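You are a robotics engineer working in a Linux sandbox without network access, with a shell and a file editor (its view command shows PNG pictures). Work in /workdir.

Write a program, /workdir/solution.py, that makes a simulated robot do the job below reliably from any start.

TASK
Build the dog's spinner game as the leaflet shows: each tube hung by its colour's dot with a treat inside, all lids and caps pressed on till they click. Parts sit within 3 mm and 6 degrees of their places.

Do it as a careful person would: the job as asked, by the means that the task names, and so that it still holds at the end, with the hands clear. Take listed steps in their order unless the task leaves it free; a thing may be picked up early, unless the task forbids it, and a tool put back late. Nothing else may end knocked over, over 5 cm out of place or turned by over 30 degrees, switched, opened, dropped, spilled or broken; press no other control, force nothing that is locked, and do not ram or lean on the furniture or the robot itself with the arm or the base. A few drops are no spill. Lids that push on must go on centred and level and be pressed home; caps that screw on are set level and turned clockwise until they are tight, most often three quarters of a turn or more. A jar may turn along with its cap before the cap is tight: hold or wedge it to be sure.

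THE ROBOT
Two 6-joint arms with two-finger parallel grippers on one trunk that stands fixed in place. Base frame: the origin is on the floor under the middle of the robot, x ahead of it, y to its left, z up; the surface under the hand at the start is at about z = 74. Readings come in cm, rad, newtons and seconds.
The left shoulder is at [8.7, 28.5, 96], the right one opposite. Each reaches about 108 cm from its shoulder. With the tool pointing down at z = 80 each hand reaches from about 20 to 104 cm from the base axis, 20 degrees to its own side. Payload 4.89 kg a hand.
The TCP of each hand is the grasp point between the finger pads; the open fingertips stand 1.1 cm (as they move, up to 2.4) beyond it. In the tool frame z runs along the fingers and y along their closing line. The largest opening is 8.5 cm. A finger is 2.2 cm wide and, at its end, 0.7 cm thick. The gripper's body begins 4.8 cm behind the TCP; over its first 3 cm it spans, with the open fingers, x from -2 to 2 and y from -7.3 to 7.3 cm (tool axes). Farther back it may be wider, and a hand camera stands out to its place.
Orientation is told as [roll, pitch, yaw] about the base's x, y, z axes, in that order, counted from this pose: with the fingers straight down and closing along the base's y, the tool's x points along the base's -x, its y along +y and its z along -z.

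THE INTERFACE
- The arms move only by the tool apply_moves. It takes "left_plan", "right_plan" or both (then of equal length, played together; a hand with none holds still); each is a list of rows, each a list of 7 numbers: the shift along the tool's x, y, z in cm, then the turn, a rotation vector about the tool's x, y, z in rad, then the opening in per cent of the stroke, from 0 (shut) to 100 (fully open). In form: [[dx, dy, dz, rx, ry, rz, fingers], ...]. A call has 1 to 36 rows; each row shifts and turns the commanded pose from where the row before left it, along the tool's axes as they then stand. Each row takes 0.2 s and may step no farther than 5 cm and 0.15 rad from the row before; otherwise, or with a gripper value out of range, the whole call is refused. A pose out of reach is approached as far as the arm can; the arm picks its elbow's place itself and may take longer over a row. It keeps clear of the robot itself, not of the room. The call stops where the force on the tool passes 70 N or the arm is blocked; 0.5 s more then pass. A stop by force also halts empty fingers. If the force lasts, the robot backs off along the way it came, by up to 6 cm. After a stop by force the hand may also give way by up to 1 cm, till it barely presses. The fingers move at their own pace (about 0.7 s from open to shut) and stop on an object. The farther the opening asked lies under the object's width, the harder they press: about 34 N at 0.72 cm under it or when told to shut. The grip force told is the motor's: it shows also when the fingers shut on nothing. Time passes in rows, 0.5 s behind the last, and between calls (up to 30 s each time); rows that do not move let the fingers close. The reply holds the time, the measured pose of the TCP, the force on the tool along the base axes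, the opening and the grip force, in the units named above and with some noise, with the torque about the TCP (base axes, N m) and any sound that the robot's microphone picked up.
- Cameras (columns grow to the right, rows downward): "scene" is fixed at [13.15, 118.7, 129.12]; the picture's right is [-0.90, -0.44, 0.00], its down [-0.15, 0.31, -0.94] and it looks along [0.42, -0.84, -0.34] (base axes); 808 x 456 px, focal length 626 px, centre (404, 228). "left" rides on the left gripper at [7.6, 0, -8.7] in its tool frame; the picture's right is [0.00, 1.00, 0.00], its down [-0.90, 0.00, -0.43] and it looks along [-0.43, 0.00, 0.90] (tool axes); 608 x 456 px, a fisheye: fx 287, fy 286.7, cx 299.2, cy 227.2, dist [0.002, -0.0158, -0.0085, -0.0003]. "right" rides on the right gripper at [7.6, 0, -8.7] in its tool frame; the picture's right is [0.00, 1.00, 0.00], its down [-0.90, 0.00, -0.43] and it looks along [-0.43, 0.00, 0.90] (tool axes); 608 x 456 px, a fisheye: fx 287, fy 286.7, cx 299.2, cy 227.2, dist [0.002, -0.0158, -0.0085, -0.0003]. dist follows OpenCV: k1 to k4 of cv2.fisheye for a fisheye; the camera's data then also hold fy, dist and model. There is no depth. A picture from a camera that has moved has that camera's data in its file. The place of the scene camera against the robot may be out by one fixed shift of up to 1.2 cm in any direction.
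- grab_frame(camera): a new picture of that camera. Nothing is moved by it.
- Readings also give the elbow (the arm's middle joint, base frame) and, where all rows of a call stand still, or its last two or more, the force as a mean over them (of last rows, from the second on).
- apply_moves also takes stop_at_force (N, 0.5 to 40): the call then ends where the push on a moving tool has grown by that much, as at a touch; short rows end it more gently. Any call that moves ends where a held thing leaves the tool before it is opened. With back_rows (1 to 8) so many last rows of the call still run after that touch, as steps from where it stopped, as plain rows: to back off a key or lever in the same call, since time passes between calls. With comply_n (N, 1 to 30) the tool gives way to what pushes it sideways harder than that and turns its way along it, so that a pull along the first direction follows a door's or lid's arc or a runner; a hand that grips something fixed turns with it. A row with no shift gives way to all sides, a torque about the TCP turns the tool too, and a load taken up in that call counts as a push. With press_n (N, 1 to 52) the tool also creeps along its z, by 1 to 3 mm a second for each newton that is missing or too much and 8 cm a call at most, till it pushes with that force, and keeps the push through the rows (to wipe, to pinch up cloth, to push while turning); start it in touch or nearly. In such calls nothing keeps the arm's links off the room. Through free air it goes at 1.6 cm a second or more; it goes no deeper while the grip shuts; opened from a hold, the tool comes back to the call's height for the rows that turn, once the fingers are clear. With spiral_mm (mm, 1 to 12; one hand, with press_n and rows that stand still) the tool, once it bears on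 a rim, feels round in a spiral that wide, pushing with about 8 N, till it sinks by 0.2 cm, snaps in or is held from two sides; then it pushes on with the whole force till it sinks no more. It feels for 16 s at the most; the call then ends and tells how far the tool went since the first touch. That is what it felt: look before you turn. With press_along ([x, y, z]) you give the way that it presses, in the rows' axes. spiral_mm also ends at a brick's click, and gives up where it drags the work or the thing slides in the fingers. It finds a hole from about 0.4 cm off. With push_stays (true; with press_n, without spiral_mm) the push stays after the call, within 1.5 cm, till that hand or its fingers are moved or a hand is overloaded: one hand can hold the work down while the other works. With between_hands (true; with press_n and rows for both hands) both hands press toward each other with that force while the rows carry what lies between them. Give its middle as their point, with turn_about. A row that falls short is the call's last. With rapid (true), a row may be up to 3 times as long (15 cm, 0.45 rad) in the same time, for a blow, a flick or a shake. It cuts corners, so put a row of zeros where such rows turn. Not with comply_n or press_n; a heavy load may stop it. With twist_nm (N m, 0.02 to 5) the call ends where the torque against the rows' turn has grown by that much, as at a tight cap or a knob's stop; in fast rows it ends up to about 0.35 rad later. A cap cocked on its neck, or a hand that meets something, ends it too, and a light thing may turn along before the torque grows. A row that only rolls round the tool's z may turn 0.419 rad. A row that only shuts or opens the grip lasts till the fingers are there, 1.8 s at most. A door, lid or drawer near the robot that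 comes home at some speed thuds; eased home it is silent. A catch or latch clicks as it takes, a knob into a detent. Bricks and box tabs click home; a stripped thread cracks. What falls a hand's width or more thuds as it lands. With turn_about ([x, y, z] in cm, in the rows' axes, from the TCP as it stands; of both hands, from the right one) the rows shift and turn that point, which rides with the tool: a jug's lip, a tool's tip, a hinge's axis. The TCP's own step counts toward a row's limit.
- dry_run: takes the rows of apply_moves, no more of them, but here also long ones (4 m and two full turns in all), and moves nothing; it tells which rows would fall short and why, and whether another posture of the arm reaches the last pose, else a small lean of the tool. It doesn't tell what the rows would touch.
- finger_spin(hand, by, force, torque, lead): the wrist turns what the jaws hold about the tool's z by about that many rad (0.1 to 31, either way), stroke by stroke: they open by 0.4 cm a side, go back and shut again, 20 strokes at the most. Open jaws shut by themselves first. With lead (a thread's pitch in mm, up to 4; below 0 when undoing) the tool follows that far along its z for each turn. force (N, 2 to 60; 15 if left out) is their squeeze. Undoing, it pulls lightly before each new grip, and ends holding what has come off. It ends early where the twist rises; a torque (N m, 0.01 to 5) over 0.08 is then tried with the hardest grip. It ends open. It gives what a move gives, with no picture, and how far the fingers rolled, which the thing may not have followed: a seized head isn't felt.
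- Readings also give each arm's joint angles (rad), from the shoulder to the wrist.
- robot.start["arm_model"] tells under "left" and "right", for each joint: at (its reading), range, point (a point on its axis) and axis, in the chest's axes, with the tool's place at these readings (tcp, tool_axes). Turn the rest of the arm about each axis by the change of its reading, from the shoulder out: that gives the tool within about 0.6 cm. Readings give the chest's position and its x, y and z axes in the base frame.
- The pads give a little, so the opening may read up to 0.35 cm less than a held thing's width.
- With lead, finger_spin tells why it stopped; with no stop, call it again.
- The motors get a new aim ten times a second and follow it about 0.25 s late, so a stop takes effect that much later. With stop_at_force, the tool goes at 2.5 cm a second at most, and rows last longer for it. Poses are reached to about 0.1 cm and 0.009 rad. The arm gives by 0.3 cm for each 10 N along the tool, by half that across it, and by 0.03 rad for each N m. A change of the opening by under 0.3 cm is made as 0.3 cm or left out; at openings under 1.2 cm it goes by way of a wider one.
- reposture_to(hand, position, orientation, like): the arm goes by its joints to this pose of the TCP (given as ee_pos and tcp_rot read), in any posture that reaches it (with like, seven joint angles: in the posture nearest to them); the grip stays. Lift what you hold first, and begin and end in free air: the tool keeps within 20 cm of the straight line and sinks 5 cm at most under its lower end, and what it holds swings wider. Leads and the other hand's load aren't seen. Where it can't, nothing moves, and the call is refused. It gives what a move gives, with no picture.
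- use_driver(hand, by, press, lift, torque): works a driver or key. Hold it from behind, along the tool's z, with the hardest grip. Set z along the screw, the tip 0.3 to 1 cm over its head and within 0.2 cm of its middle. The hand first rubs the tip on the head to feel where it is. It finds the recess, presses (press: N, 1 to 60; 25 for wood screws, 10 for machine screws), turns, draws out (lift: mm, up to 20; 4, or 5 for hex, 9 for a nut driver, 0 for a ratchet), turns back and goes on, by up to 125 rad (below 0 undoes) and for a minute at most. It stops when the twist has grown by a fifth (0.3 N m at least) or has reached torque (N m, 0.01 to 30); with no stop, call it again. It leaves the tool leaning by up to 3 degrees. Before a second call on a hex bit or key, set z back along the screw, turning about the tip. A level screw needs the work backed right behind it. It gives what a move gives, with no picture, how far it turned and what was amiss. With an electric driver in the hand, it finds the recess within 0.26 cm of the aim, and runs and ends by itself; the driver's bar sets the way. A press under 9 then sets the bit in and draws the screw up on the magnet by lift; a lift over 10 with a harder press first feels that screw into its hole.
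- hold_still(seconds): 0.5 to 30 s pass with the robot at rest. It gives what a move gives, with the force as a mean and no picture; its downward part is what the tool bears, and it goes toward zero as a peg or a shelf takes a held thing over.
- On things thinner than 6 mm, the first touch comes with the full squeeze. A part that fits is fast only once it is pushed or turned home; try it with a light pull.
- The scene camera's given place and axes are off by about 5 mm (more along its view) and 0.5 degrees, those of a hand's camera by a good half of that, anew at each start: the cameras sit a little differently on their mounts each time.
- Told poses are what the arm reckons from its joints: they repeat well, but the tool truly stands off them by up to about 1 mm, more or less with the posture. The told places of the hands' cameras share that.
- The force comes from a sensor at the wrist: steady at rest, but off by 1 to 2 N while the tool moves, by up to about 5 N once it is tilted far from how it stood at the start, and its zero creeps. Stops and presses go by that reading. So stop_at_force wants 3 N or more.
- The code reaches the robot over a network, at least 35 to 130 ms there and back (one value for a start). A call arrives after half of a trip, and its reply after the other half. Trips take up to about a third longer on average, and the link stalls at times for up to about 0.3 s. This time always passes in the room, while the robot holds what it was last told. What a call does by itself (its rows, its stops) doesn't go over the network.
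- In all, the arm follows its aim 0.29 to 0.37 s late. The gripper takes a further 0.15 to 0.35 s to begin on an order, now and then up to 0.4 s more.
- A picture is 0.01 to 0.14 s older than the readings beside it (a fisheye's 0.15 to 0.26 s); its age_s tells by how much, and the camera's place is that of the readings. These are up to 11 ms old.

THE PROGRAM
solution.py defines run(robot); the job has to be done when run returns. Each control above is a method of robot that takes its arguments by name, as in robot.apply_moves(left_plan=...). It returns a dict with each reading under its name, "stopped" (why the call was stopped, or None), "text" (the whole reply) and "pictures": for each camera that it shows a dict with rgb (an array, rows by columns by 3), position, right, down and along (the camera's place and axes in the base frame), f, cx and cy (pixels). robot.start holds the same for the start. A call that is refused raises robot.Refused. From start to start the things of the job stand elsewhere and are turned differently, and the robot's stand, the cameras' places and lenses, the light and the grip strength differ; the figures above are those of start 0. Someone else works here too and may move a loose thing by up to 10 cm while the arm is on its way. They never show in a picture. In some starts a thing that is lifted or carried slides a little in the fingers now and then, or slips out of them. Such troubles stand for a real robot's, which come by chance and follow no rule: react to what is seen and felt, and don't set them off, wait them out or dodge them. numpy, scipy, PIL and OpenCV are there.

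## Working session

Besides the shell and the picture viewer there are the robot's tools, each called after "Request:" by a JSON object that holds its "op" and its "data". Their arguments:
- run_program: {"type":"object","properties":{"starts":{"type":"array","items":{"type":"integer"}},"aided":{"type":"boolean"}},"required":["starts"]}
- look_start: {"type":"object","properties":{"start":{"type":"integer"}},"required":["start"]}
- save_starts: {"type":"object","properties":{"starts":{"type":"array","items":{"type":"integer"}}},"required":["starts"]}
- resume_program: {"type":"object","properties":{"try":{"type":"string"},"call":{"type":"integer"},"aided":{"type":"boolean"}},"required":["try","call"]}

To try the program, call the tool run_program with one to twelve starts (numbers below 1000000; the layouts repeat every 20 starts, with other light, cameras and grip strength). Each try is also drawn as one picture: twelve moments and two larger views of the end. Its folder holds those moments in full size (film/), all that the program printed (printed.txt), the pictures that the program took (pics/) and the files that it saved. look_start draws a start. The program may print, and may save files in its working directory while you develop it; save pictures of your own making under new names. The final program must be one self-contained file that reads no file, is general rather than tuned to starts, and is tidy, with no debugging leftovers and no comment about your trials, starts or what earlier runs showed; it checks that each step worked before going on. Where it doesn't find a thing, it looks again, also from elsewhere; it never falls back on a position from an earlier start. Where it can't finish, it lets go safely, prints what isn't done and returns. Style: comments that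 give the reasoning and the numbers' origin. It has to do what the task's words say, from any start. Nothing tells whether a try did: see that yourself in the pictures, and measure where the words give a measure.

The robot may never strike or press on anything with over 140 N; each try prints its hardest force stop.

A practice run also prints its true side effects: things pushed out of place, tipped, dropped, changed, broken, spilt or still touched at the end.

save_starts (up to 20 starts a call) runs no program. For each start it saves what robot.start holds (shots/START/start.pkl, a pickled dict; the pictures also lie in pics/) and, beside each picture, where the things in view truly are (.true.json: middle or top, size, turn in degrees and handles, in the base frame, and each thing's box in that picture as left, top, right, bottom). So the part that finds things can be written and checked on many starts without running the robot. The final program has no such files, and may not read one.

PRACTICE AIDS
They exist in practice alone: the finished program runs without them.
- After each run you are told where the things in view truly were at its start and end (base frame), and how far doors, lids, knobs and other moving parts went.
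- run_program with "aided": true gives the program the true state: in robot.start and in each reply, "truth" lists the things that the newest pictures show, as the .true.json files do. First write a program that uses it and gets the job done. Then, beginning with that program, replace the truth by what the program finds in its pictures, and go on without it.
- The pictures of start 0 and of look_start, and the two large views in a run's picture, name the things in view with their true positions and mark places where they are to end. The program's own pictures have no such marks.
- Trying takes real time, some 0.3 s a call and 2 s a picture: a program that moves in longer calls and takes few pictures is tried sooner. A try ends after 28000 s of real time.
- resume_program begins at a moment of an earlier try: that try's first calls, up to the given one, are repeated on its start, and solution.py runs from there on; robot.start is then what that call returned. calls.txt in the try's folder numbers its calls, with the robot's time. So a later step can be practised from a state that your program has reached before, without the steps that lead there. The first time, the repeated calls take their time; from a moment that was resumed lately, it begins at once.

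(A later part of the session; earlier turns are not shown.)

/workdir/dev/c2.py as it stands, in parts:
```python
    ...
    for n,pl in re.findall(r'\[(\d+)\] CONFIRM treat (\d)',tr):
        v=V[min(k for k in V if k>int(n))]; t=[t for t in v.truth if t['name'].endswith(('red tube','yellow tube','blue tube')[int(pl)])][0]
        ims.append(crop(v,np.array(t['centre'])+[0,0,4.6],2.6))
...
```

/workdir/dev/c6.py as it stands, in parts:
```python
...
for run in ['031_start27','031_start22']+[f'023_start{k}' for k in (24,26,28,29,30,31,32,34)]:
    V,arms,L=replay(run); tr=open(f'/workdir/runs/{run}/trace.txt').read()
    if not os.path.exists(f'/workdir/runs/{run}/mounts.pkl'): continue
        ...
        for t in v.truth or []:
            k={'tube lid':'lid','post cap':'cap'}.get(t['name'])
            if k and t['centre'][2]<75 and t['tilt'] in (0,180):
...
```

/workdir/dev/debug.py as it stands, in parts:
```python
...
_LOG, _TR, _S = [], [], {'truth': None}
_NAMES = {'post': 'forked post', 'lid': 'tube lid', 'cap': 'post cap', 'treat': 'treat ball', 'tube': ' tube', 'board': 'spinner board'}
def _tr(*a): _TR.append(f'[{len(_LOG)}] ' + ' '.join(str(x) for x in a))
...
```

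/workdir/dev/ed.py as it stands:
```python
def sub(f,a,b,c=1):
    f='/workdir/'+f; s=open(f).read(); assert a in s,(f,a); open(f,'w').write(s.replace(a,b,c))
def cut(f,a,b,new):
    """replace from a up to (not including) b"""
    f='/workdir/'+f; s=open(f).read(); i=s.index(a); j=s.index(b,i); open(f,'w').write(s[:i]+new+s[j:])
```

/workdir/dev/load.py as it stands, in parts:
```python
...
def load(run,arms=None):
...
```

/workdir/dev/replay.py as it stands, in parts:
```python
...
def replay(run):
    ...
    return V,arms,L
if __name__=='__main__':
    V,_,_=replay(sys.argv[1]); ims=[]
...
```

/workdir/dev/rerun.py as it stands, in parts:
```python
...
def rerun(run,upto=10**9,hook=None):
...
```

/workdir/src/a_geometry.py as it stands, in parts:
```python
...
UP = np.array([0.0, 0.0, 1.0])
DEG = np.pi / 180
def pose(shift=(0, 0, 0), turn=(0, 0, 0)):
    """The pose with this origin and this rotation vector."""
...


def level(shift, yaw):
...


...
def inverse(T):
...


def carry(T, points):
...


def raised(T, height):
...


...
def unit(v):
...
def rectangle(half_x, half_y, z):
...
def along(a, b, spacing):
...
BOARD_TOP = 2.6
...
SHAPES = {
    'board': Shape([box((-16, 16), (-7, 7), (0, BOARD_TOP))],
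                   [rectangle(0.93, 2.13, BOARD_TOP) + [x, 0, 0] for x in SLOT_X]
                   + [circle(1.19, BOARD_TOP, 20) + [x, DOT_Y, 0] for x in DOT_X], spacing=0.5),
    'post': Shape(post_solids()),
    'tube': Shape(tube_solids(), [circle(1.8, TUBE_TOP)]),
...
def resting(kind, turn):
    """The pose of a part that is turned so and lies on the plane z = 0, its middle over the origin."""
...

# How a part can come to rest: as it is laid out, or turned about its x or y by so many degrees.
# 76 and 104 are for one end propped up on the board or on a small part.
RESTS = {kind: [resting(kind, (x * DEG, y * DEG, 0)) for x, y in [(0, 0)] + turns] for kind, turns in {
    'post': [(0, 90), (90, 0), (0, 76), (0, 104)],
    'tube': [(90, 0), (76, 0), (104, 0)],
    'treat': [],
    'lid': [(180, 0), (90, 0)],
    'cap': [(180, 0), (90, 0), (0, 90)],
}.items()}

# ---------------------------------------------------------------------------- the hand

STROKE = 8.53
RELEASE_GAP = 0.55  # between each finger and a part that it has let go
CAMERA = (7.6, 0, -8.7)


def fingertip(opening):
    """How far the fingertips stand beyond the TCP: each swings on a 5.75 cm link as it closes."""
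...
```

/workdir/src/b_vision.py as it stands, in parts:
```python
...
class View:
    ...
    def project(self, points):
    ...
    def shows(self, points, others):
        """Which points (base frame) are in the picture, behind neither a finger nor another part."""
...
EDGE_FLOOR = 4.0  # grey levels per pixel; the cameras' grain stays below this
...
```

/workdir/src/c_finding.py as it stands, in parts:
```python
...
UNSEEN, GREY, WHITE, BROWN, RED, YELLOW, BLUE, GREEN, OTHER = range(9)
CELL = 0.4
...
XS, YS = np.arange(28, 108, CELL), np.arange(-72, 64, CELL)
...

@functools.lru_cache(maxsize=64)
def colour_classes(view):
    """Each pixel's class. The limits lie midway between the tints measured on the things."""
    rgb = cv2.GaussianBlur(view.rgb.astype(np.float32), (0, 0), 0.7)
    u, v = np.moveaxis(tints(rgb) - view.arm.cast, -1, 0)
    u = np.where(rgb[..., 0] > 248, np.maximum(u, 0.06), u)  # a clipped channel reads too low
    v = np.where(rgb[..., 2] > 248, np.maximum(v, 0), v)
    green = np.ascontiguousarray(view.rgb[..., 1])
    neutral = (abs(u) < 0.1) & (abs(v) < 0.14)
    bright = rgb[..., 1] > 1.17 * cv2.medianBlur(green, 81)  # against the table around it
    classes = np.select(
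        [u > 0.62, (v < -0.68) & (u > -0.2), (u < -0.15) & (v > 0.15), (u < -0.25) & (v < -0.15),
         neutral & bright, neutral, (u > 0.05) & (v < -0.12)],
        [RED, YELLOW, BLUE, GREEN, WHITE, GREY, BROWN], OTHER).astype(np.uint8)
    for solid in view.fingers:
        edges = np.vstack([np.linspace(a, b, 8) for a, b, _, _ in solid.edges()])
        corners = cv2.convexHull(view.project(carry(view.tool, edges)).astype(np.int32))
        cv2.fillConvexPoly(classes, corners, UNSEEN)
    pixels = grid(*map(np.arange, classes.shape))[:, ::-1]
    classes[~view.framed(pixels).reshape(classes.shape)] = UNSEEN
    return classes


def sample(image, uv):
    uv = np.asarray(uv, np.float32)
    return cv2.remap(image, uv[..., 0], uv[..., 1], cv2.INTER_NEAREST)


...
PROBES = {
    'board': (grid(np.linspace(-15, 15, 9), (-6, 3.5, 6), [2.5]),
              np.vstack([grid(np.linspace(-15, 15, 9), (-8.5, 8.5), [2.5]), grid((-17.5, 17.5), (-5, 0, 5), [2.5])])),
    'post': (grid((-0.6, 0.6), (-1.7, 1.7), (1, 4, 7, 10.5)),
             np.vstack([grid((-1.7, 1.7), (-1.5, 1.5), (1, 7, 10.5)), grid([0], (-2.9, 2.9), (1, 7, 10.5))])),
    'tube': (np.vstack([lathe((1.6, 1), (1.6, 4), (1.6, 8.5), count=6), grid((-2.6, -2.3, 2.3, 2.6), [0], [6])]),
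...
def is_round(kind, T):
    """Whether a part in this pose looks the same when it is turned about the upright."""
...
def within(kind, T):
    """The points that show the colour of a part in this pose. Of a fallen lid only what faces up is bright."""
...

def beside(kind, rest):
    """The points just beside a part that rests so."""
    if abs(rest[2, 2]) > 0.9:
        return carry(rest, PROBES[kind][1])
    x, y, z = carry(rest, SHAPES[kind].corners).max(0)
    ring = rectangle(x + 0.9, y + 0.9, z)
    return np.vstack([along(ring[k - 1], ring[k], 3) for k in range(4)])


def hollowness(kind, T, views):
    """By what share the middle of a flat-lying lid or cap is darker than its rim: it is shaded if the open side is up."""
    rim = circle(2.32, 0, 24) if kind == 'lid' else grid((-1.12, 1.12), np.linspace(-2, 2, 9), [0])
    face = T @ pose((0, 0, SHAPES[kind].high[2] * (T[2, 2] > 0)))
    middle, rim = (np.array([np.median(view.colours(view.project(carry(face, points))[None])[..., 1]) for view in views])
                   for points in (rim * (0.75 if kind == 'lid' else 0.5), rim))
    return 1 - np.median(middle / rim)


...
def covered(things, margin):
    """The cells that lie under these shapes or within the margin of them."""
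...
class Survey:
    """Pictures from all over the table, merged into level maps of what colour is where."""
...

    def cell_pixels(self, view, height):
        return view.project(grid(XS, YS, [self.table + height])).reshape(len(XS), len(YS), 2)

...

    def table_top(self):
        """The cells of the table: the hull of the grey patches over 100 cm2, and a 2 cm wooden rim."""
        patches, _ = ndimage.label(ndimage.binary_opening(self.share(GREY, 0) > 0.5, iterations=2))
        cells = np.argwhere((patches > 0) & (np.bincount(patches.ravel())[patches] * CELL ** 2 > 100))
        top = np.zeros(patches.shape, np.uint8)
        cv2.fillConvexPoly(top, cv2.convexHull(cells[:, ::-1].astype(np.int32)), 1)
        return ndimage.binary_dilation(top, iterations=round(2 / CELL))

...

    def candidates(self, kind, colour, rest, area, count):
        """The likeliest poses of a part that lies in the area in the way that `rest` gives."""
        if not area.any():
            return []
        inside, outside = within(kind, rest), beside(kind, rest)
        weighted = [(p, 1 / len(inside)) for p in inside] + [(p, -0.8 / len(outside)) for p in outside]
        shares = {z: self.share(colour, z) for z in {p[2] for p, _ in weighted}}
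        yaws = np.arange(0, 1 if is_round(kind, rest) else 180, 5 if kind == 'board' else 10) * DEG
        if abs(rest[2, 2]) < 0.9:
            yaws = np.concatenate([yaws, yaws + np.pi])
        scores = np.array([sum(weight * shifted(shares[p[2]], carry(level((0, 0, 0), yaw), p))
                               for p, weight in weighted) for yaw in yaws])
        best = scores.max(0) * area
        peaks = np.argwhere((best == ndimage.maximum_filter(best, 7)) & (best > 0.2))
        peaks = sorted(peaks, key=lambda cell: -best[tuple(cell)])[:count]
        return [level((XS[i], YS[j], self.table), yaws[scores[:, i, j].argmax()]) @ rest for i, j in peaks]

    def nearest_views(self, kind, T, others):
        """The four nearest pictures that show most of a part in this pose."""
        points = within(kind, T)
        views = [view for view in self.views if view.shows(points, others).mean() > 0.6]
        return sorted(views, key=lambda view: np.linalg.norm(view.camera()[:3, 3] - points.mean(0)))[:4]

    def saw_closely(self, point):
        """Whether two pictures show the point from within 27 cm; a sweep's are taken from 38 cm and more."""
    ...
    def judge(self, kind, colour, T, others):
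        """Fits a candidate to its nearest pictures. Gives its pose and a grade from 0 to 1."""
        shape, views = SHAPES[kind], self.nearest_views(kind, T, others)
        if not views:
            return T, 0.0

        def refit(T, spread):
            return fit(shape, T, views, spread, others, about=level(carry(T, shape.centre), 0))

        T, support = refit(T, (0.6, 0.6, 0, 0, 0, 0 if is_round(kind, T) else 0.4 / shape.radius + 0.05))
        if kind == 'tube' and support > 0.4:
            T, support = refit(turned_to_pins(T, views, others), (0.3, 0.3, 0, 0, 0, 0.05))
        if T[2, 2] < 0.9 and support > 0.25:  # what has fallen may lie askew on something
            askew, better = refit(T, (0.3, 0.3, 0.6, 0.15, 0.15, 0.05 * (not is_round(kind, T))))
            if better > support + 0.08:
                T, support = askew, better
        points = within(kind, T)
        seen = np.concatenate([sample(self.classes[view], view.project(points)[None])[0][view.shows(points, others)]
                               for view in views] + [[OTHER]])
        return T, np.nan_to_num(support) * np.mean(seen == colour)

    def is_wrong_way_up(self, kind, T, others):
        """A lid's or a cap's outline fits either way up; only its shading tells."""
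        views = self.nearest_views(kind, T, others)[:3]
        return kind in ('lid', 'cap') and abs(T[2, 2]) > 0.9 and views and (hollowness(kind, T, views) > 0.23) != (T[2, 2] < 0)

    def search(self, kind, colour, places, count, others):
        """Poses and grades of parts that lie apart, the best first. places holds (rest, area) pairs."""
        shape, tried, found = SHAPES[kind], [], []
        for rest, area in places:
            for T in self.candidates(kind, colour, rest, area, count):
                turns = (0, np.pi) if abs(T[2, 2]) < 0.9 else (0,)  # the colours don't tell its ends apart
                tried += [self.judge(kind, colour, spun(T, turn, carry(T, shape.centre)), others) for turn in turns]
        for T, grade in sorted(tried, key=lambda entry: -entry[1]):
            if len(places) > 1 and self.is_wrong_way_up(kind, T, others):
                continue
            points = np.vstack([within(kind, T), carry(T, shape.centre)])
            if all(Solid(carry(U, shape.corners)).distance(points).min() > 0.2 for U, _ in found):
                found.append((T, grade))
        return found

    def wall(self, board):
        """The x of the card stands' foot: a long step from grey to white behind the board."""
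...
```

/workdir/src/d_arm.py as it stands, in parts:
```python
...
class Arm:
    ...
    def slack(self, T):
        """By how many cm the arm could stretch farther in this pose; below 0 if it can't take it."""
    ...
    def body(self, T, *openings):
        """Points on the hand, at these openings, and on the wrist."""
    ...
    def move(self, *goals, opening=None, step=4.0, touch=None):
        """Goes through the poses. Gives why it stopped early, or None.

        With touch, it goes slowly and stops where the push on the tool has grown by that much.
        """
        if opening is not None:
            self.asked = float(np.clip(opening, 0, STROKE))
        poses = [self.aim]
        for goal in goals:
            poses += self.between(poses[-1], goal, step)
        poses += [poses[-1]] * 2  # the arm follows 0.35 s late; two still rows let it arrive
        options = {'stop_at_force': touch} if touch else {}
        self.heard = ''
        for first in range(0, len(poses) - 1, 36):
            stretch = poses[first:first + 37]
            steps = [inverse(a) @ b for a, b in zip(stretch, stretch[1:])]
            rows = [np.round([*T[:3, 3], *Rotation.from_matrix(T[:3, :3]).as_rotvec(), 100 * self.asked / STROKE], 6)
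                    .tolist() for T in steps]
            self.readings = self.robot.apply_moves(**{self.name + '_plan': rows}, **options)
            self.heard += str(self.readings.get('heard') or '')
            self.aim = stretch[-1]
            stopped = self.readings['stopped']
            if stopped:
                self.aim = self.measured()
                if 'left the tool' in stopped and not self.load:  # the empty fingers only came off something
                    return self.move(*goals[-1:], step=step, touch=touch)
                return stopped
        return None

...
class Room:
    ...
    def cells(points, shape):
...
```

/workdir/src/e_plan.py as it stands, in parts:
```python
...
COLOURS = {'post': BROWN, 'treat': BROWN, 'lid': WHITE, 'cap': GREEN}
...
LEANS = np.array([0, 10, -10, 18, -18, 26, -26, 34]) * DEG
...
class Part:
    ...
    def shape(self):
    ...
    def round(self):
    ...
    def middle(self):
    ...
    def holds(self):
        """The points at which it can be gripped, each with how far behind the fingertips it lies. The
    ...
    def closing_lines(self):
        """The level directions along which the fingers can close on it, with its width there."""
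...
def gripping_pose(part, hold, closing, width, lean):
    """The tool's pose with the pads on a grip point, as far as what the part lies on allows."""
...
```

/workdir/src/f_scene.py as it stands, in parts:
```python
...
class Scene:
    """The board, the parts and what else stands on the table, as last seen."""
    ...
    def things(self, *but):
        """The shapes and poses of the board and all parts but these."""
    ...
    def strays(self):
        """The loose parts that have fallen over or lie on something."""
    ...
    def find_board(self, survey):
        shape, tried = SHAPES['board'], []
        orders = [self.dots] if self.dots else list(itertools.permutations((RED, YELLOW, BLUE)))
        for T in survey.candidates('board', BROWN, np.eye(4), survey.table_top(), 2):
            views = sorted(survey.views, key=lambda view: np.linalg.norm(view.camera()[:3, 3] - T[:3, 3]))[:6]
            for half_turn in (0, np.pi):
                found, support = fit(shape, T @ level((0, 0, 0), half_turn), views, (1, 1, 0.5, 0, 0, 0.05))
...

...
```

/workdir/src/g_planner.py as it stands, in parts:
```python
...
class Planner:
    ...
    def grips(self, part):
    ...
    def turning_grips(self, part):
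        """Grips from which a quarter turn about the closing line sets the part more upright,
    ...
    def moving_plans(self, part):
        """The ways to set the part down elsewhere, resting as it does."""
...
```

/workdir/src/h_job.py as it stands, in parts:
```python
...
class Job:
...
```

View /workdir/v/m.png

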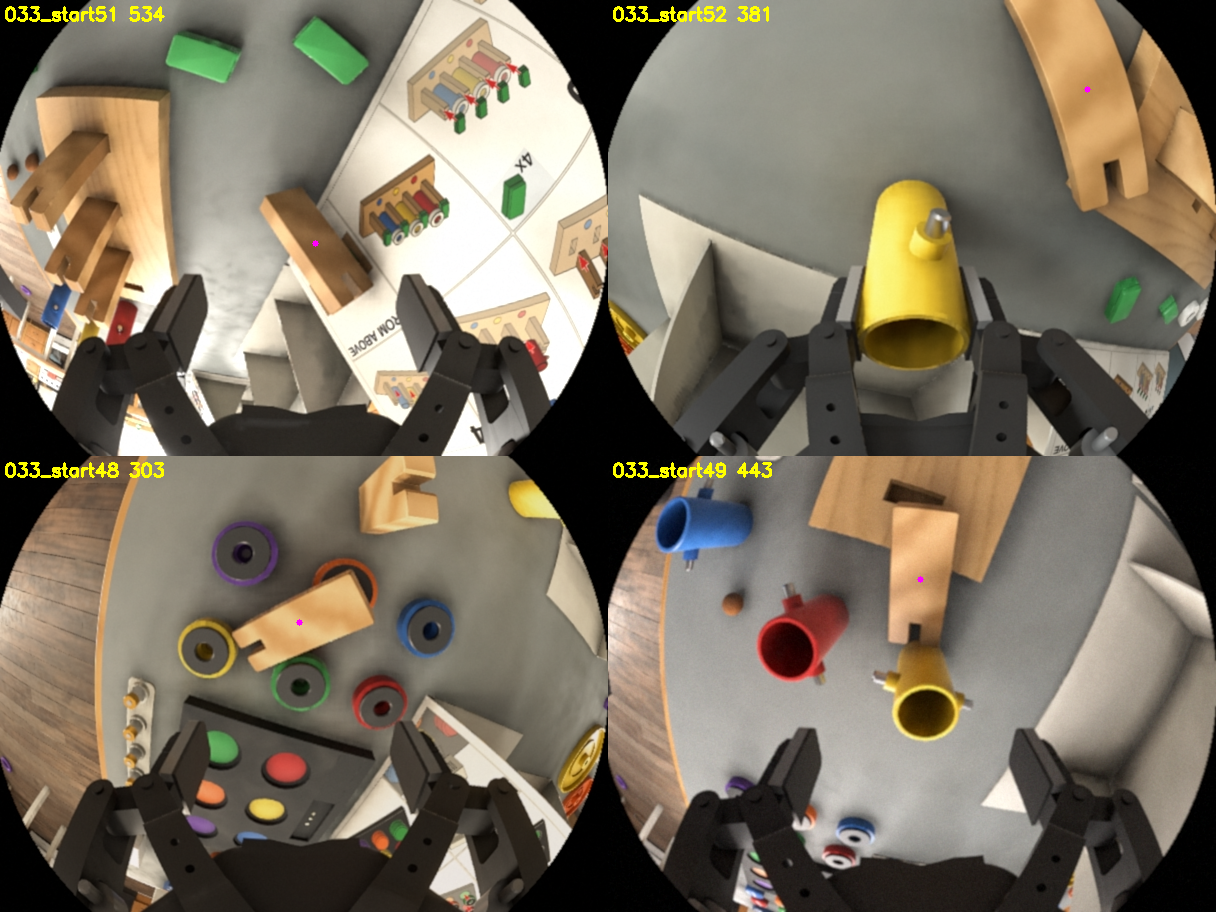

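```bash
cd /workdir; cat > dev/snap.py <<'E'
"""snap.py RUN UPTO: re-executes a run up to a call and pickles the scene (plain data) to v/snap_RUN_UPTO.pkl"""
import sys,pickle; sys.path.insert(0,'/workdir/dev')
from rerun import *
run,upto=sys.argv[1],int(sys.argv[2])
G,job=rerun(run,upto); s=job.scene
pickle.dump(dict(table=s.table,board=s.board,dots=s.dots,top=s.top,clutter=s.clutter,wall=s.wall,parts=[(p.kind,p.colour,p.pose,p.place) for p in s.parts]),open(f'/workdir/v/snap_{run}_{upto}.pkl','wb'))
E
(python3 dev/snap.py 033_start52 345 >/dev/null & python3 dev/snap.py 033_start48 328 > /dev/null; wait; python3 dev/snap.py 033_start49 182 >/dev/null & python3 dev/snap.py 032_start47 271 > /dev/null; wait)
cat >> dev/t8.py <<'E'
def snapworld(name):
    d=pickle.load(open(f'/workdir/v/snap_{name}.pkl','rb')); j=Job(Rb); s=j.scene
    parts=d.pop('parts'); s.__dict__.update(d); s.parts=[Part(*p) for p in parts]; return j
E
cd dev; python3 - <<'E'
from t8 import *
import collections
for name in ('033_start52_345','033_start48_328','033_start49_182','032_start47_271'):
    j=snapworld(name); s=j.scene; P=j.planner
    for p in s.strays():
        print(name,p.kind,p.middle(),p.pose[:3,2],'grips',len(P.grips(p)),'turn',len(P.turning_grips(p)),'moves',len(list(P.moving_plans(p))))
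        room=s.room(p); why=collections.Counter()
        for arm,(k,hold),(c,w),lean in itertools.product(j.arms,enumerate(p.holds()),p.closing_lines(),LEANS):
            T=gripping_pose(p,hold,c,w,lean)
            if arm.slack(T)<.5: continue
            B=arm.body(T,w,w+.9); i,jj=room.cells(B,room.heights.shape[1:]); bad=B[:,2]-s.table<=room.heights[0,i,jj]+.15
            why[(k,tuple(np.unique(room.heights[0,i,jj][bad].round())[:3].tolist()))]+=1
        print('   ',why.most_common(8))
E
```

```text
Traceback (most recent call last):
  File "/workdir/dev/snap.py", line 5, in <module>
    G,job=rerun(run,upto); s=job.scene
          ~~~~~^^^^^^^^^^
  File "/workdir/dev/rerun.py", line 23, in rerun
    try: job.build()
         ~~~~~~~~~^^
  File "/workdir/runs/033_start52/solution.py", line 1775, in build
    self.step()
    ~~~~~~~~~^^
  File "/workdir/runs/033_start52/solution.py", line 1757, in step
    self.install(plan)
    ~~~~~~~~~~~~^^^^^^
  File "/workdir/runs/033_start52/solution.py", line 1644, in install
    view = look()
  File "/workdir/runs/033_start52/solution.py", line 1631, in look
    view = arm.look()
  File "/workdir/runs/033_start52/solution.py", line 761, in look
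    return View(self.robot.grab_frame(camera=self.name)['pictures'][self.name], self)
                ~~~~~~~~~~~~~~~~~~~~~^^^^^^^^^^^^^^^^^^
  File "/workdir/dev/rerun.py", line 16, in call
    nm,kw0,r=L[R.n]; R.n+=1; assert nm==name,(R.n,nm,name); r=dict(r); r['text']=''
                                    ^^^^^^^^
AssertionError: (55, 'apply_moves', 'grab_frame')
Traceback (most recent call last):
  File "/workdir/dev/snap.py", line 5, in <module>
    G,job=rerun(run,upto); s=job.scene
          ~~~~~^^^^^^^^^^
  File "/workdir/dev/rerun.py", line 23, in rerun
    try: job.build()
         ~~~~~~~~~^^
  File "/workdir/runs/033_start48/solution.py", line 1775, in build
    self.step()
    ~~~~~~~~~^^
  File "/workdir/runs/033_start48/solution.py", line 1757, in step
    self.install(plan)
    ~~~~~~~~~~~~^^^^^^
  File "/workdir/runs/033_start48/solution.py", line 1644, in install
    view = look()
  File "/workdir/runs/033_start48/solution.py", line 1631, in look
    view = arm.look()
  File "/workdir/runs/033_start48/solution.py", line 761, in look
    return View(self.robot.grab_frame(camera=self.name)['pictures'][self.name], self)
                ~~~~~~~~~~~~~~~~~~~~~^^^^^^^^^^^^^^^^^^
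  File "/workdir/dev/rerun.py", line 16, in call
    nm,kw0,r=L[R.n]; R.n+=1; assert nm==name,(R.n,nm,name); r=dict(r); r['text']=''
                                    ^^^^^^^^
AssertionError: (54, 'apply_moves', 'grab_frame')
Traceback (most recent call last):
  File "/workdir/dev/snap.py", line 5, in <module>
    G,job=rerun(run,upto); s=job.scene
          ~~~~~^^^^^^^^^^
  File "/workdir/dev/rerun.py", line 23, in rerun
    try: job.build()
         ~~~~~~~~~^^
  File "/workdir/runs/033_start49/solution.py", line 1775, in build
    self.step()
    ~~~~~~~~~^^
  File "/workdir/runs/033_start49/solution.py", line 1757, in step
    self.install(plan)
    ~~~~~~~~~~~~^^^^^^
  File "/workdir/runs/033_start49/solution.py", line 1644, in install
    view = look()
  File "/workdir/runs/033_start49/solution.py", line 1631, in look
    view = arm.look()
  File "/workdir/runs/033_start49/solution.py", line 761, in look
    return View(self.robot.grab_frame(camera=self.name)['pictures'][self.name], self)
                ~~~~~~~~~~~~~~~~~~~~~^^^^^^^^^^^^^^^^^^
  File "/workdir/dev/rerun.py", line 16, in call
    nm,kw0,r=L[R.n]; R.n+=1; assert nm==name,(R.n,nm,name); r=dict(r); r['text']=''
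                                    ^^^^^^^^
AssertionError: (148, 'apply_moves', 'grab_frame')
Traceback (most recent call last):
  File "<stdin>", line 4, in <module>
  File "/workdir/dev/t8.py", line 30, in snapworld
    d=pickle.load(open(f'/workdir/v/snap_{name}.pkl','rb')); j=Job(Rb); s=j.scene
                  ~~~~^^^^^^^^^^^^^^^^^^^^^^^^^^^^^^^^^^^^
FileNotFoundError: [Errno 2] No such file or directory: '/workdir/v/snap_033_start52_345.pkl'
```

```bash
cd /workdir; cat > /tmp/e2.py <<'E'
import sys; sys.path.insert(0,'/workdir/dev')
from ed import *
cut('src/a_geometry.py','# How a part can come to rest','# ---------------------------------------------------------------------------- the hand','''# How a part can come to rest: as it is laid out, or turned about its x or y by so many degrees.
# The long ones may be propped up on something at any angle. Each may also lie end for end.
PROPPED = (90, 75, 58, 40, 22)
RESTS = {kind: [resting(kind, (x * DEG, y * DEG, 0)) for x, y in [(0, 0)] + turns] for kind, turns in {
    'post': [(0, tilt) for tilt in PROPPED] + [(tilt, 0) for tilt in PROPPED],
    'tube': [(tilt, 0) for tilt in PROPPED],
    'treat': [],
    'lid': [(90, 0)],
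    'cap': [(90, 0), (0, 90)],
}.items()}


def end_for_end(kind, T):
    centre = SHAPES[kind].centre
    return T @ pose(centre, (0, np.pi, 0)) @ pose(-centre)


''')
cut('src/c_finding.py','def beside(kind, rest):','def hollowness','''def beside(kind, rest):
    """The points just beside a part that rests so: round a fallen one, a ring level with its upper side."""
    if rest[2, 2] > 0.99:
        return carry(rest, PROBES[kind][1])
    axis, across = rest[:3, 2], unit(np.cross(UP, rest[:3, 2]))
    frame = pose(carry(rest, SHAPES[kind].centre))
    frame[:3, :3] = np.column_stack([axis, across, np.cross(axis, across)])
    x, y, z = carry(inverse(frame) @ rest, SHAPES[kind].corners).max(0)
    ring = carry(frame, rectangle(x + 0.9, y + 0.9, z))
    return np.vstack([along(ring[k - 1], ring[k], 3) for k in range(4)])


''')
sub('src/c_finding.py','''    for solid in view.fingers:
        edges = np.vstack([np.linspace(a, b, 8) for a, b, _, _ in solid.edges()])
        corners = cv2.convexHull(view.project(carry(view.tool, edges)).astype(np.int32))
        cv2.fillConvexPoly(classes, corners, UNSEEN)
''','''    classes[silhouette(view, [carry(view.tool, solid.corners) for solid in view.fingers])] = UNSEEN
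''')
sub('src/c_finding.py','''@functools.lru_cache(maxsize=64)
def colour_classes''','''def silhouette(view, bodies):
    """The pixels that these convex bodies, each given by its corners, cover. The lens bends their edges."""
    mask = np.zeros(view.rgb.shape[:2], np.uint8)
    for corners in bodies:
        for face in corners[ConvexHull(corners).simplices]:
            edges = np.linspace(face, np.roll(face, -1, 0), 10, axis=1).reshape(-1, 3)
            cv2.fillPoly(mask, [view.project(edges).round().astype(np.int32)], 1)
    return mask > 0


@functools.lru_cache(maxsize=64)
def colour_classes''')
sub('src/c_finding.py','''def sample(image, uv):''','''def unexplained(view, known, top):
    """The colour classes without what the known things, the table's wooden rim and the floor account for."""
    classes = colour_classes(view).copy()
    for colour in {colour for colour, _ in known}:
        bodies = [corners for other, corners in known if other == colour]
        classes[(classes == colour) & ndimage.binary_dilation(silhouette(view, bodies), iterations=3)] = UNSEEN
    classes[(classes == BROWN) & ~ndimage.binary_erosion(silhouette(view, [top]), iterations=3)] = UNSEEN
    return classes


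def sample(image, uv):''')
E
python3 /tmp/e2.py; python3 - <<'E'
import pickle
L=pickle.load(open('/workdir/runs/033_start51/calls.pkl','rb'))
for t in L[533][2]['truth'][:4]: print(t)
E
```

```text
{'name': 'spinner board', 'centre': [63.5, 0.5, 75.3], 'size': [32.0, 14.0, 2.6], 'yaw': -85.0, 'tilt': 0, 'foot_top_z': [74.0, 76.6]}
{'name': 'forked post', 'centre': [62.5, 12.1, 80.6], 'size': [1.8, 4.2, 11.2], 'yaw': 94.0, 'tilt': 0, 'foot_top_z': [75.0, 86.2]}
{'name': 'forked post', 'centre': [63.8, -3.4, 80.6], 'size': [1.8, 4.2, 11.2], 'yaw': -85.0, 'tilt': 0, 'foot_top_z': [75.0, 86.2]}
{'name': 'forked post', 'centre': [84.1, 9.5, 79.6], 'size': [1.8, 4.2, 11.2], 'yaw': 87.0, 'tilt': 39, 'foot_top_z': [73.9, 85.4]}
```

```bash
cd /workdir; cat > /tmp/e3.py <<'E'
import sys; sys.path.insert(0,'/workdir/dev')
from ed import *
cut('src/c_finding.py','def silhouette(view, bodies):','@functools.lru_cache(maxsize=64)','''def filled(view, outlines):
    """The pixels within closed outlines. Their points must lie close: the lens bends straight lines."""
    mask = np.zeros(view.rgb.shape[:2], np.uint8)
    for uv in view.project(outlines).round().astype(np.int32):
        cv2.fillPoly(mask, [uv], 1)
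    return mask > 0


def silhouette(view, placed_solids):
    faces = np.vstack([carry(T, solid.corners[solid.hull.simplices]) for solid, T in placed_solids])
    return filled(view, np.linspace(faces, np.roll(faces, -1, 1), 10, axis=2).reshape(-1, 30, 3))


''')
sub('src/c_finding.py','''silhouette(view, [carry(view.tool, solid.corners) for solid in view.fingers])''','''silhouette(view, [(solid, view.tool) for solid in view.fingers])''')
cut('src/c_finding.py','def unexplained(view, known, top):','def sample(image','')
sub('src/c_finding.py','''    def cell_pixels(self, view, height):''','''    def discount(self, wooden):
        """Blanks out the brown that the known wooden things, the table's rim and the floor account for."""
        grey = ndimage.binary_erosion(self.table_top(), iterations=round(2.4 / CELL), border_value=1)
        j, i = cv2.findContours(grey.astype(np.uint8), cv2.RETR_EXTERNAL, cv2.CHAIN_APPROX_NONE)[0][0][:, 0].T
        outline = np.column_stack([XS[i], YS[j], 0 * i + self.table])
        for view in self.views:
            known = silhouette(view, [(solid, T) for shape, T in wooden for solid in shape.solids])
            known = ndimage.binary_dilation(known, iterations=3) | ~filled(view, outline[None])
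            self.classes[view] = np.where(known & (colour_classes(view) == BROWN), UNSEEN, colour_classes(view))
        self.layers = {}

    def cell_pixels(self, view, height):''')
cut('src/c_finding.py','        peaks = np.argwhere((best ==','    def nearest_views','''        peaks = np.argwhere((best == ndimage.maximum_filter(best, 7)) & (best > 0.15))
        peaks = sorted(peaks, key=lambda cell: -best[tuple(cell)])[:count]
        return [(best[i, j], level((XS[i], YS[j], self.table), yaws[scores[:, i, j].argmax()]) @ rest) for i, j in peaks]

''')
sub('src/c_finding.py','''"""The likeliest poses of a part that lies in the area in the way that `rest` gives."""''','''"""The scores and poses at which a part likeliest lies in the area, in the way that `rest` gives."""''')
sub('src/c_finding.py','''        if abs(rest[2, 2]) < 0.9:
            yaws = np.concatenate([yaws, yaws + np.pi])''','''        if 0.1 < rest[2, 2] < 0.99:
            yaws = np.concatenate([yaws, yaws + np.pi])''')
sub('src/f_scene.py',"for T in survey.candidates('board'","for _, T in survey.candidates('board'")
cut('src/c_finding.py','        if T[2, 2] < 0.9 and support > 0.25:','    def is_wrong_way_up','''        if abs(T[2, 2]) < 0.99 and support > 0.15:  # what has fallen may lie askew on something
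            for scale in (1, 0.5):
                askew, better = refit(T, scale * np.array([0.6, 0.6, 0.8, 0.2, 0.2, 0.1]))
                if better > support + 0.06:
                    T, support = askew, better
        points = within(kind, T)
        seen = np.concatenate([sample(colour_classes(view), view.project(points)[None])[0][view.shows(points, others)]
                               for view in views] + [[OTHER]])
        return T, np.nan_to_num(support) * np.mean(seen == colour)

''')
cut('src/c_finding.py','        shape, tried, found = SHAPES[kind], [], []','        for T, grade in sorted(tried','''        shape, found = SHAPES[kind], []
        poses = [entry for rest, area in places for entry in self.candidates(kind, colour, rest, area, count)]
        poses = [T for _, T in sorted(poses, key=lambda entry: -entry[0])[:count + len(places) // 3]]
        if len(places) > 1:  # the colours don't tell its ends apart
            poses += [end_for_end(kind, T) for T in poses if kind != 'treat']
        tried = [self.judge(kind, colour, T, others) for T in poses]
''')
E
python3 /tmp/e3.py
cat > dev/cases.py <<'E'
"""Offline test of the search for fallen parts on recorded surveys, with the rest of the scene from truth."""
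from replay import *
NAMES={'forked post':'post','tube lid':'lid','post cap':'cap','treat ball':'treat','red tube':'tube','yellow tube':'tube','blue tube':'tube','spinner board':'board'}
COL={'red':RED,'yellow':YELLOW,'blue':BLUE}
def surveys(run):
    tr=open(f'/workdir/runs/{run}/trace.txt').read().split('\n'); out=[]; a=None; seen=set()
    for l in tr:
        m=re.match(r'\[(\d+)\] (SETBACK|SURVEY)',l)
        if not m: continue
        if m[2]=='SETBACK': a=int(m[1]); new='drop' in l or 'left the tool' in l or 'slipped' in l
        elif a is not None and new: out.append((a,int(m[1]))); a=None
    return out
def truth(views):
    T=[]
    for v in views[::-1]:
        for t in v.truth or []:
            if t['name'] in NAMES and not any(u['name']==t['name'] and np.linalg.norm(np.subtract(u['centre'],t['centre']))<1.5 for u in T): T.append(t)
    return T
def scene_of(views,T):
    s=Scene(); s.table=74.03; s.dots=(RED,YELLOW,BLUE); targets=[]
    for t in T:
        k=NAMES[t['name']]; P=level((*t['centre'][:2],t['centre'][2]-SHAPES[k].centre[2]+.03),t['yaw']*DEG)
        if k=='board': s.board=P
        elif k!='treat' and t['tilt']>5: targets.append(t)
        else: s.parts.append(Part(k,COL.get(t['name'].split()[0]) or COLOURS[k],P,0 if t['centre'][2]>80.2 else None))
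    return s,targets
if __name__=='__main__':
  for run in sys.argv[1:]:
    run,_,only=run.partition(':'); V,_,_=replay(run)
    for a,b in surveys(run):
        if only and a!=int(only): continue
        views=[v for n,v in V.items() if a<n<=b]; s,targets=scene_of(views,truth(views))
        if not targets: continue
        for vs in (views[:12],views):
            t0=time.time(); sv=Survey(vs,s.table); top=sv.table_top(); wall=sv.wall(s.board)
            sv.discount([(sh,T) for sh,T in s.things() if sh in (SHAPES['board'],SHAPES['post'],SHAPES['treat'])])
            kind=NAMES[targets[0]['name']]; colour=COL.get(targets[0]['name'].split()[0]) or COLOURS[kind]
            board=covered([(SHAPES['board'],s.board)],0); area=top&(XS<wall+4)[:,None]&~covered(s.things('board'),0.6)
            places=[(r,area&~covered([(SHAPES['board'],s.board)],-2)) for r in RESTS[kind]]+[(raised(r,BOARD_TOP),area&board) for r in RESTS[kind]]
            r=sv.search(kind,colour,places,len(targets)+2,s.things()); out=''
            for T,g in r[:len(targets)+1]:
                c=carry(T,SHAPES[kind].centre); t=min(targets,key=lambda t:np.linalg.norm(c-t['centre'])); e=np.linalg.norm(c-t['centre'])
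                out+=f" | g {g:.2f} "+(f"err {e:.1f} tilt {np.degrees(np.arccos(T[2,2])):.0f}/{t['tilt']}" if e<5 else f"BOGUS {c.round()}")+('C' if sv.saw_closely(c) else '')
            print(run[-7:],a,len(vs),len(targets),out,round(time.time()-t0),flush=True)
E
cd dev; (timeout 570 python3 cases.py 033_start49 033_start51 > /tmp/c1.txt 2>&1 & timeout 570 python3 cases.py 033_start48 033_start52 032_start47 > /tmp/c2.txt 2>&1; wait); cat /tmp/c1.txt /tmp/c2.txt
```

```text
start49 56 12 1  | g 0.73 err 0.1 tilt 90/90 | g 0.19 BOGUS [82.  6. 79.] 24
start49 56 15 1  | g 0.75 err 0.0 tilt 89/90C | g 0.18 BOGUS [82.  4. 80.] 26
start49 150 12 1  | g 0.41 err 1.8 tilt 108/90 | g 0.23 BOGUS [82.  3. 79.] 35
start49 150 15 1  | g 0.56 err 0.9 tilt 99/90C | g 0.24 BOGUS [84.  1. 78.] 36
start49 209 12 2  | g 0.80 err 0.2 tilt 111/111 | g 0.27 BOGUS [82.  3. 80.] | g 0.13 err 4.0 tilt 140/90 36
start49 209 42 2  | g 0.49 err 3.4 tilt 107/111C | g 0.48 err 0.8 tilt 98/90C 60
start51 57 12 1  | g 0.66 err 0.5 tilt 39/39 35
start51 57 36 1  | g 0.74 err 0.1 tilt 38/39C 38
start51 161 12 2  | g 0.77 err 0.2 tilt 89/90 | g 0.74 err 0.1 tilt 39/39 26
start51 161 48 2  | g 0.81 err 0.1 tilt 90/90C | g 0.78 err 0.1 tilt 38/39C 39
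start51 317 12 2  | g 0.73 err 0.1 tilt 90/90 | g 0.66 err 0.4 tilt 38/39 29
start51 317 51 2  | g 0.82 err 0.1 tilt 38/39C | g 0.78 err 0.0 tilt 90/90C 63
start48 56 12 1  | g 0.79 err 0.1 tilt 90/90 | g 0.31 BOGUS [94. -4. 79.] 25
start48 56 18 1  | g 0.87 err 0.1 tilt 90/90C 26
start48 134 12 1  | g 0.78 err 0.0 tilt 90/90 | g 0.32 err 3.4 tilt 86/90 34
start48 134 15 1  | g 0.74 err 0.1 tilt 90/90C | g 0.31 BOGUS [94. -4. 79.] 36
start48 202 12 1  | g 0.78 err 0.1 tilt 90/90 | g 0.32 BOGUS [93. -4. 79.] 36
start48 202 15 1  | g 0.83 err 0.1 tilt 90/90C 39
start48 274 12 1  | g 0.70 err 0.2 tilt 106/106 | g 0.32 BOGUS [94. -4. 79.] 35
start48 274 15 1  | g 0.87 err 0.1 tilt 107/106C | g 0.32 BOGUS [94. -4. 79.] 38
start52 57 12 1  | g 0.82 err 0.1 tilt 91/90 28
start52 57 15 1  | g 0.86 err 0.1 tilt 91/90C | g 0.07 BOGUS [60. 14. 79.]C 26
start52 150 12 1  | g 0.85 err 0.1 tilt 90/90 24
start52 150 15 1  | g 0.78 err 0.1 tilt 90/90C 28
start52 238 12 1  | g 0.85 err 0.1 tilt 90/90 25
start52 238 15 1  | g 0.82 err 0.1 tilt 90/90C 35
start52 312 12 1  | g 0.92 err 0.1 tilt 78/77 28
start52 312 15 1  | g 0.88 err 0.1 tilt 78/77C 20
start52 386 12 1  | g 0.93 err 0.1 tilt 78/77 18
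start52 386 18 1  | g 0.87 err 0.1 tilt 78/77C 20
start47 145 12 1  | g 0.75 err 0.1 tilt 88/88 | g 0.30 BOGUS [93. 11. 80.] 19
start47 145 24 1  | g 0.80 err 0.1 tilt 88/88C | g 0.42 BOGUS [95. 13. 78.] 21
```

```bash
cd /workdir; cat > /tmp/e4.py <<'E'
import sys; sys.path.insert(0,'/workdir/dev')
from ed import *
sub('src/c_finding.py','''    def table_top(self):''','''    def edges(self, height):
        """For each cell at this height, how plain an edge the pictures show there, from 0 to 1."""
        height = round(height * 2) / 2
        if height not in self.edge_maps:
            total = seen = 0.3
            for view in self.views:
                uv = self.cell_pixels(view, height)
                shown = sample(colour_classes(view), uv) != UNSEEN
                total, seen = total + sample(edge_picture(view), uv) * shown, seen + shown
            self.edge_maps[height] = ((total - 0.3) / seen).astype(np.float32)
        return self.edge_maps[height]

    def table_top(self):''')
sub('src/c_finding.py','''        self.layers = {}

    def discount''','''        self.layers, self.edge_maps = {}, {}

    def discount''')
sub('src/c_finding.py','''def sample(image, uv):''','''@functools.lru_cache(maxsize=64)
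def edge_picture(view):
    slope = ndimage.gaussian_gradient_magnitude(view.rgb[..., 0].astype(np.float32), 1.2)
    return (slope / EDGE_FLOOR).clip(0, 1.5) / 1.5


def sample(image, uv):''')
cut('src/c_finding.py','        inside, outside = within(kind, rest), beside(kind, rest)','        if 0.1 < rest[2, 2] < 0.99:','''        if by_edges:
            outline = carry(rest, SHAPES[kind].outline(carry(inverse(rest), 100 * UP))[0])
            inside, outside, chart = outline[::1 + len(outline) // 50], within(kind, rest), self.edges
        else:
            inside, outside, chart = within(kind, rest), beside(kind, rest), functools.partial(self.share, colour)
        weighted = [(p, 1 / len(inside)) for p in inside] + [(p, -0.8 * (not by_edges) / len(outside)) for p in outside]
        shares = {z: chart(z) for z in {p[2] for p, _ in weighted}}
        yaws = np.arange(0, 1 if is_round(kind, rest) else 180, 5 if kind == 'board' or by_edges else 10) * DEG
''')
sub('src/c_finding.py','def candidates(self, kind, colour, rest, area, count):','def candidates(self, kind, colour, rest, area, count, by_edges=False):')
E
cp src/c_finding.py /tmp/c_before_edges.py; python3 /tmp/e4.py; cd dev; python3 - <<'E'
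from cases import *
V,_,_=replay('033_start49'); views=[v for n,v in V.items() if 150<n<=176]; s,targets=scene_of(views,truth(views)); print(targets)
sv=Survey(views,s.table); board=covered([(SHAPES['board'],s.board)],0)&~covered(s.things('board'),0.6)
for r in RESTS['post']:
    t0=time.time(); c=sv.candidates('post',BROWN,raised(r,BOARD_TOP),board,3,True); print([(round(float(g),2),carry(T,SHAPES['post'].centre).round(1).tolist()) for g,T in c],round(time.time()-t0,1))
im=[cv2.cvtColor((sv.edges(h)[40:140,110:230]*255).clip(0,255).astype(np.uint8),cv2.COLOR_GRAY2BGR) for h in (2.6,4.4)]
im=[cv2.resize(i,None,fx=4,fy=4,interpolation=cv2.INTER_NEAREST) for i in im]
v=V[min(V,key=lambda k:abs(k-180))]
cv2.imwrite('/workdir/v/m.png',np.hstack(im+[cv2.resize(v.rgb[:,:,::-1],(533,400))]))
E
```

```text
[{'name': 'forked post', 'centre': [65.1, 2.3, 77.5], 'size': [1.8, 4.2, 11.2], 'yaw': -158.0, 'tilt': 90, 'foot_top_z': [76.6, 78.4]}]
[(0.66, [54.4, 2.4, 82.2]), (0.66, [59.2, 2.0, 82.2]), (0.65, [58.0, 5.6, 82.2])] 1.3
[(0.86, [64.8, 2.0, 77.5]), (0.7, [58.4, 5.6, 77.5]), (0.65, [54.4, 4.8, 77.5])] 1.0
[(0.78, [64.0, 1.6, 78.9]), (0.76, [62.8, 4.0, 78.9]), (0.74, [62.8, 6.8, 78.9])] 1.9
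[(0.75, [59.6, 1.6, 80.4]), (0.73, [64.4, 4.4, 80.4]), (0.71, [62.4, 4.4, 80.4])] 1.9
[(0.78, [59.6, 1.6, 81.5]), (0.76, [61.2, 5.6, 81.5]), (0.76, [59.6, 7.2, 81.5])] 1.7
[(0.72, [59.2, 5.6, 82.2]), (0.69, [60.8, 2.4, 82.2]), (0.68, [55.2, 4.8, 82.2])] 1.5
[(0.73, [61.6, 2.4, 78.7]), (0.73, [60.8, 0.8, 78.7]), (0.71, [58.4, 0.8, 78.7])] 0.6
[(0.72, [60.0, 2.4, 80.1]), (0.72, [62.4, 6.0, 80.1]), (0.71, [60.4, -0.4, 80.1])] 1.6
[(0.77, [60.4, 1.2, 81.3]), (0.74, [62.4, 5.2, 81.3]), (0.72, [57.6, 6.4, 81.3])] 1.7
[(0.74, [60.4, 1.2, 82.2]), (0.71, [56.4, 4.4, 82.2]), (0.7, [62.4, 4.4, 82.2])] 1.6
[(0.7, [59.2, 6.4, 82.6]), (0.68, [58.8, 2.4, 82.6]), (0.68, [59.6, 0.4, 82.6])] 1.6
```

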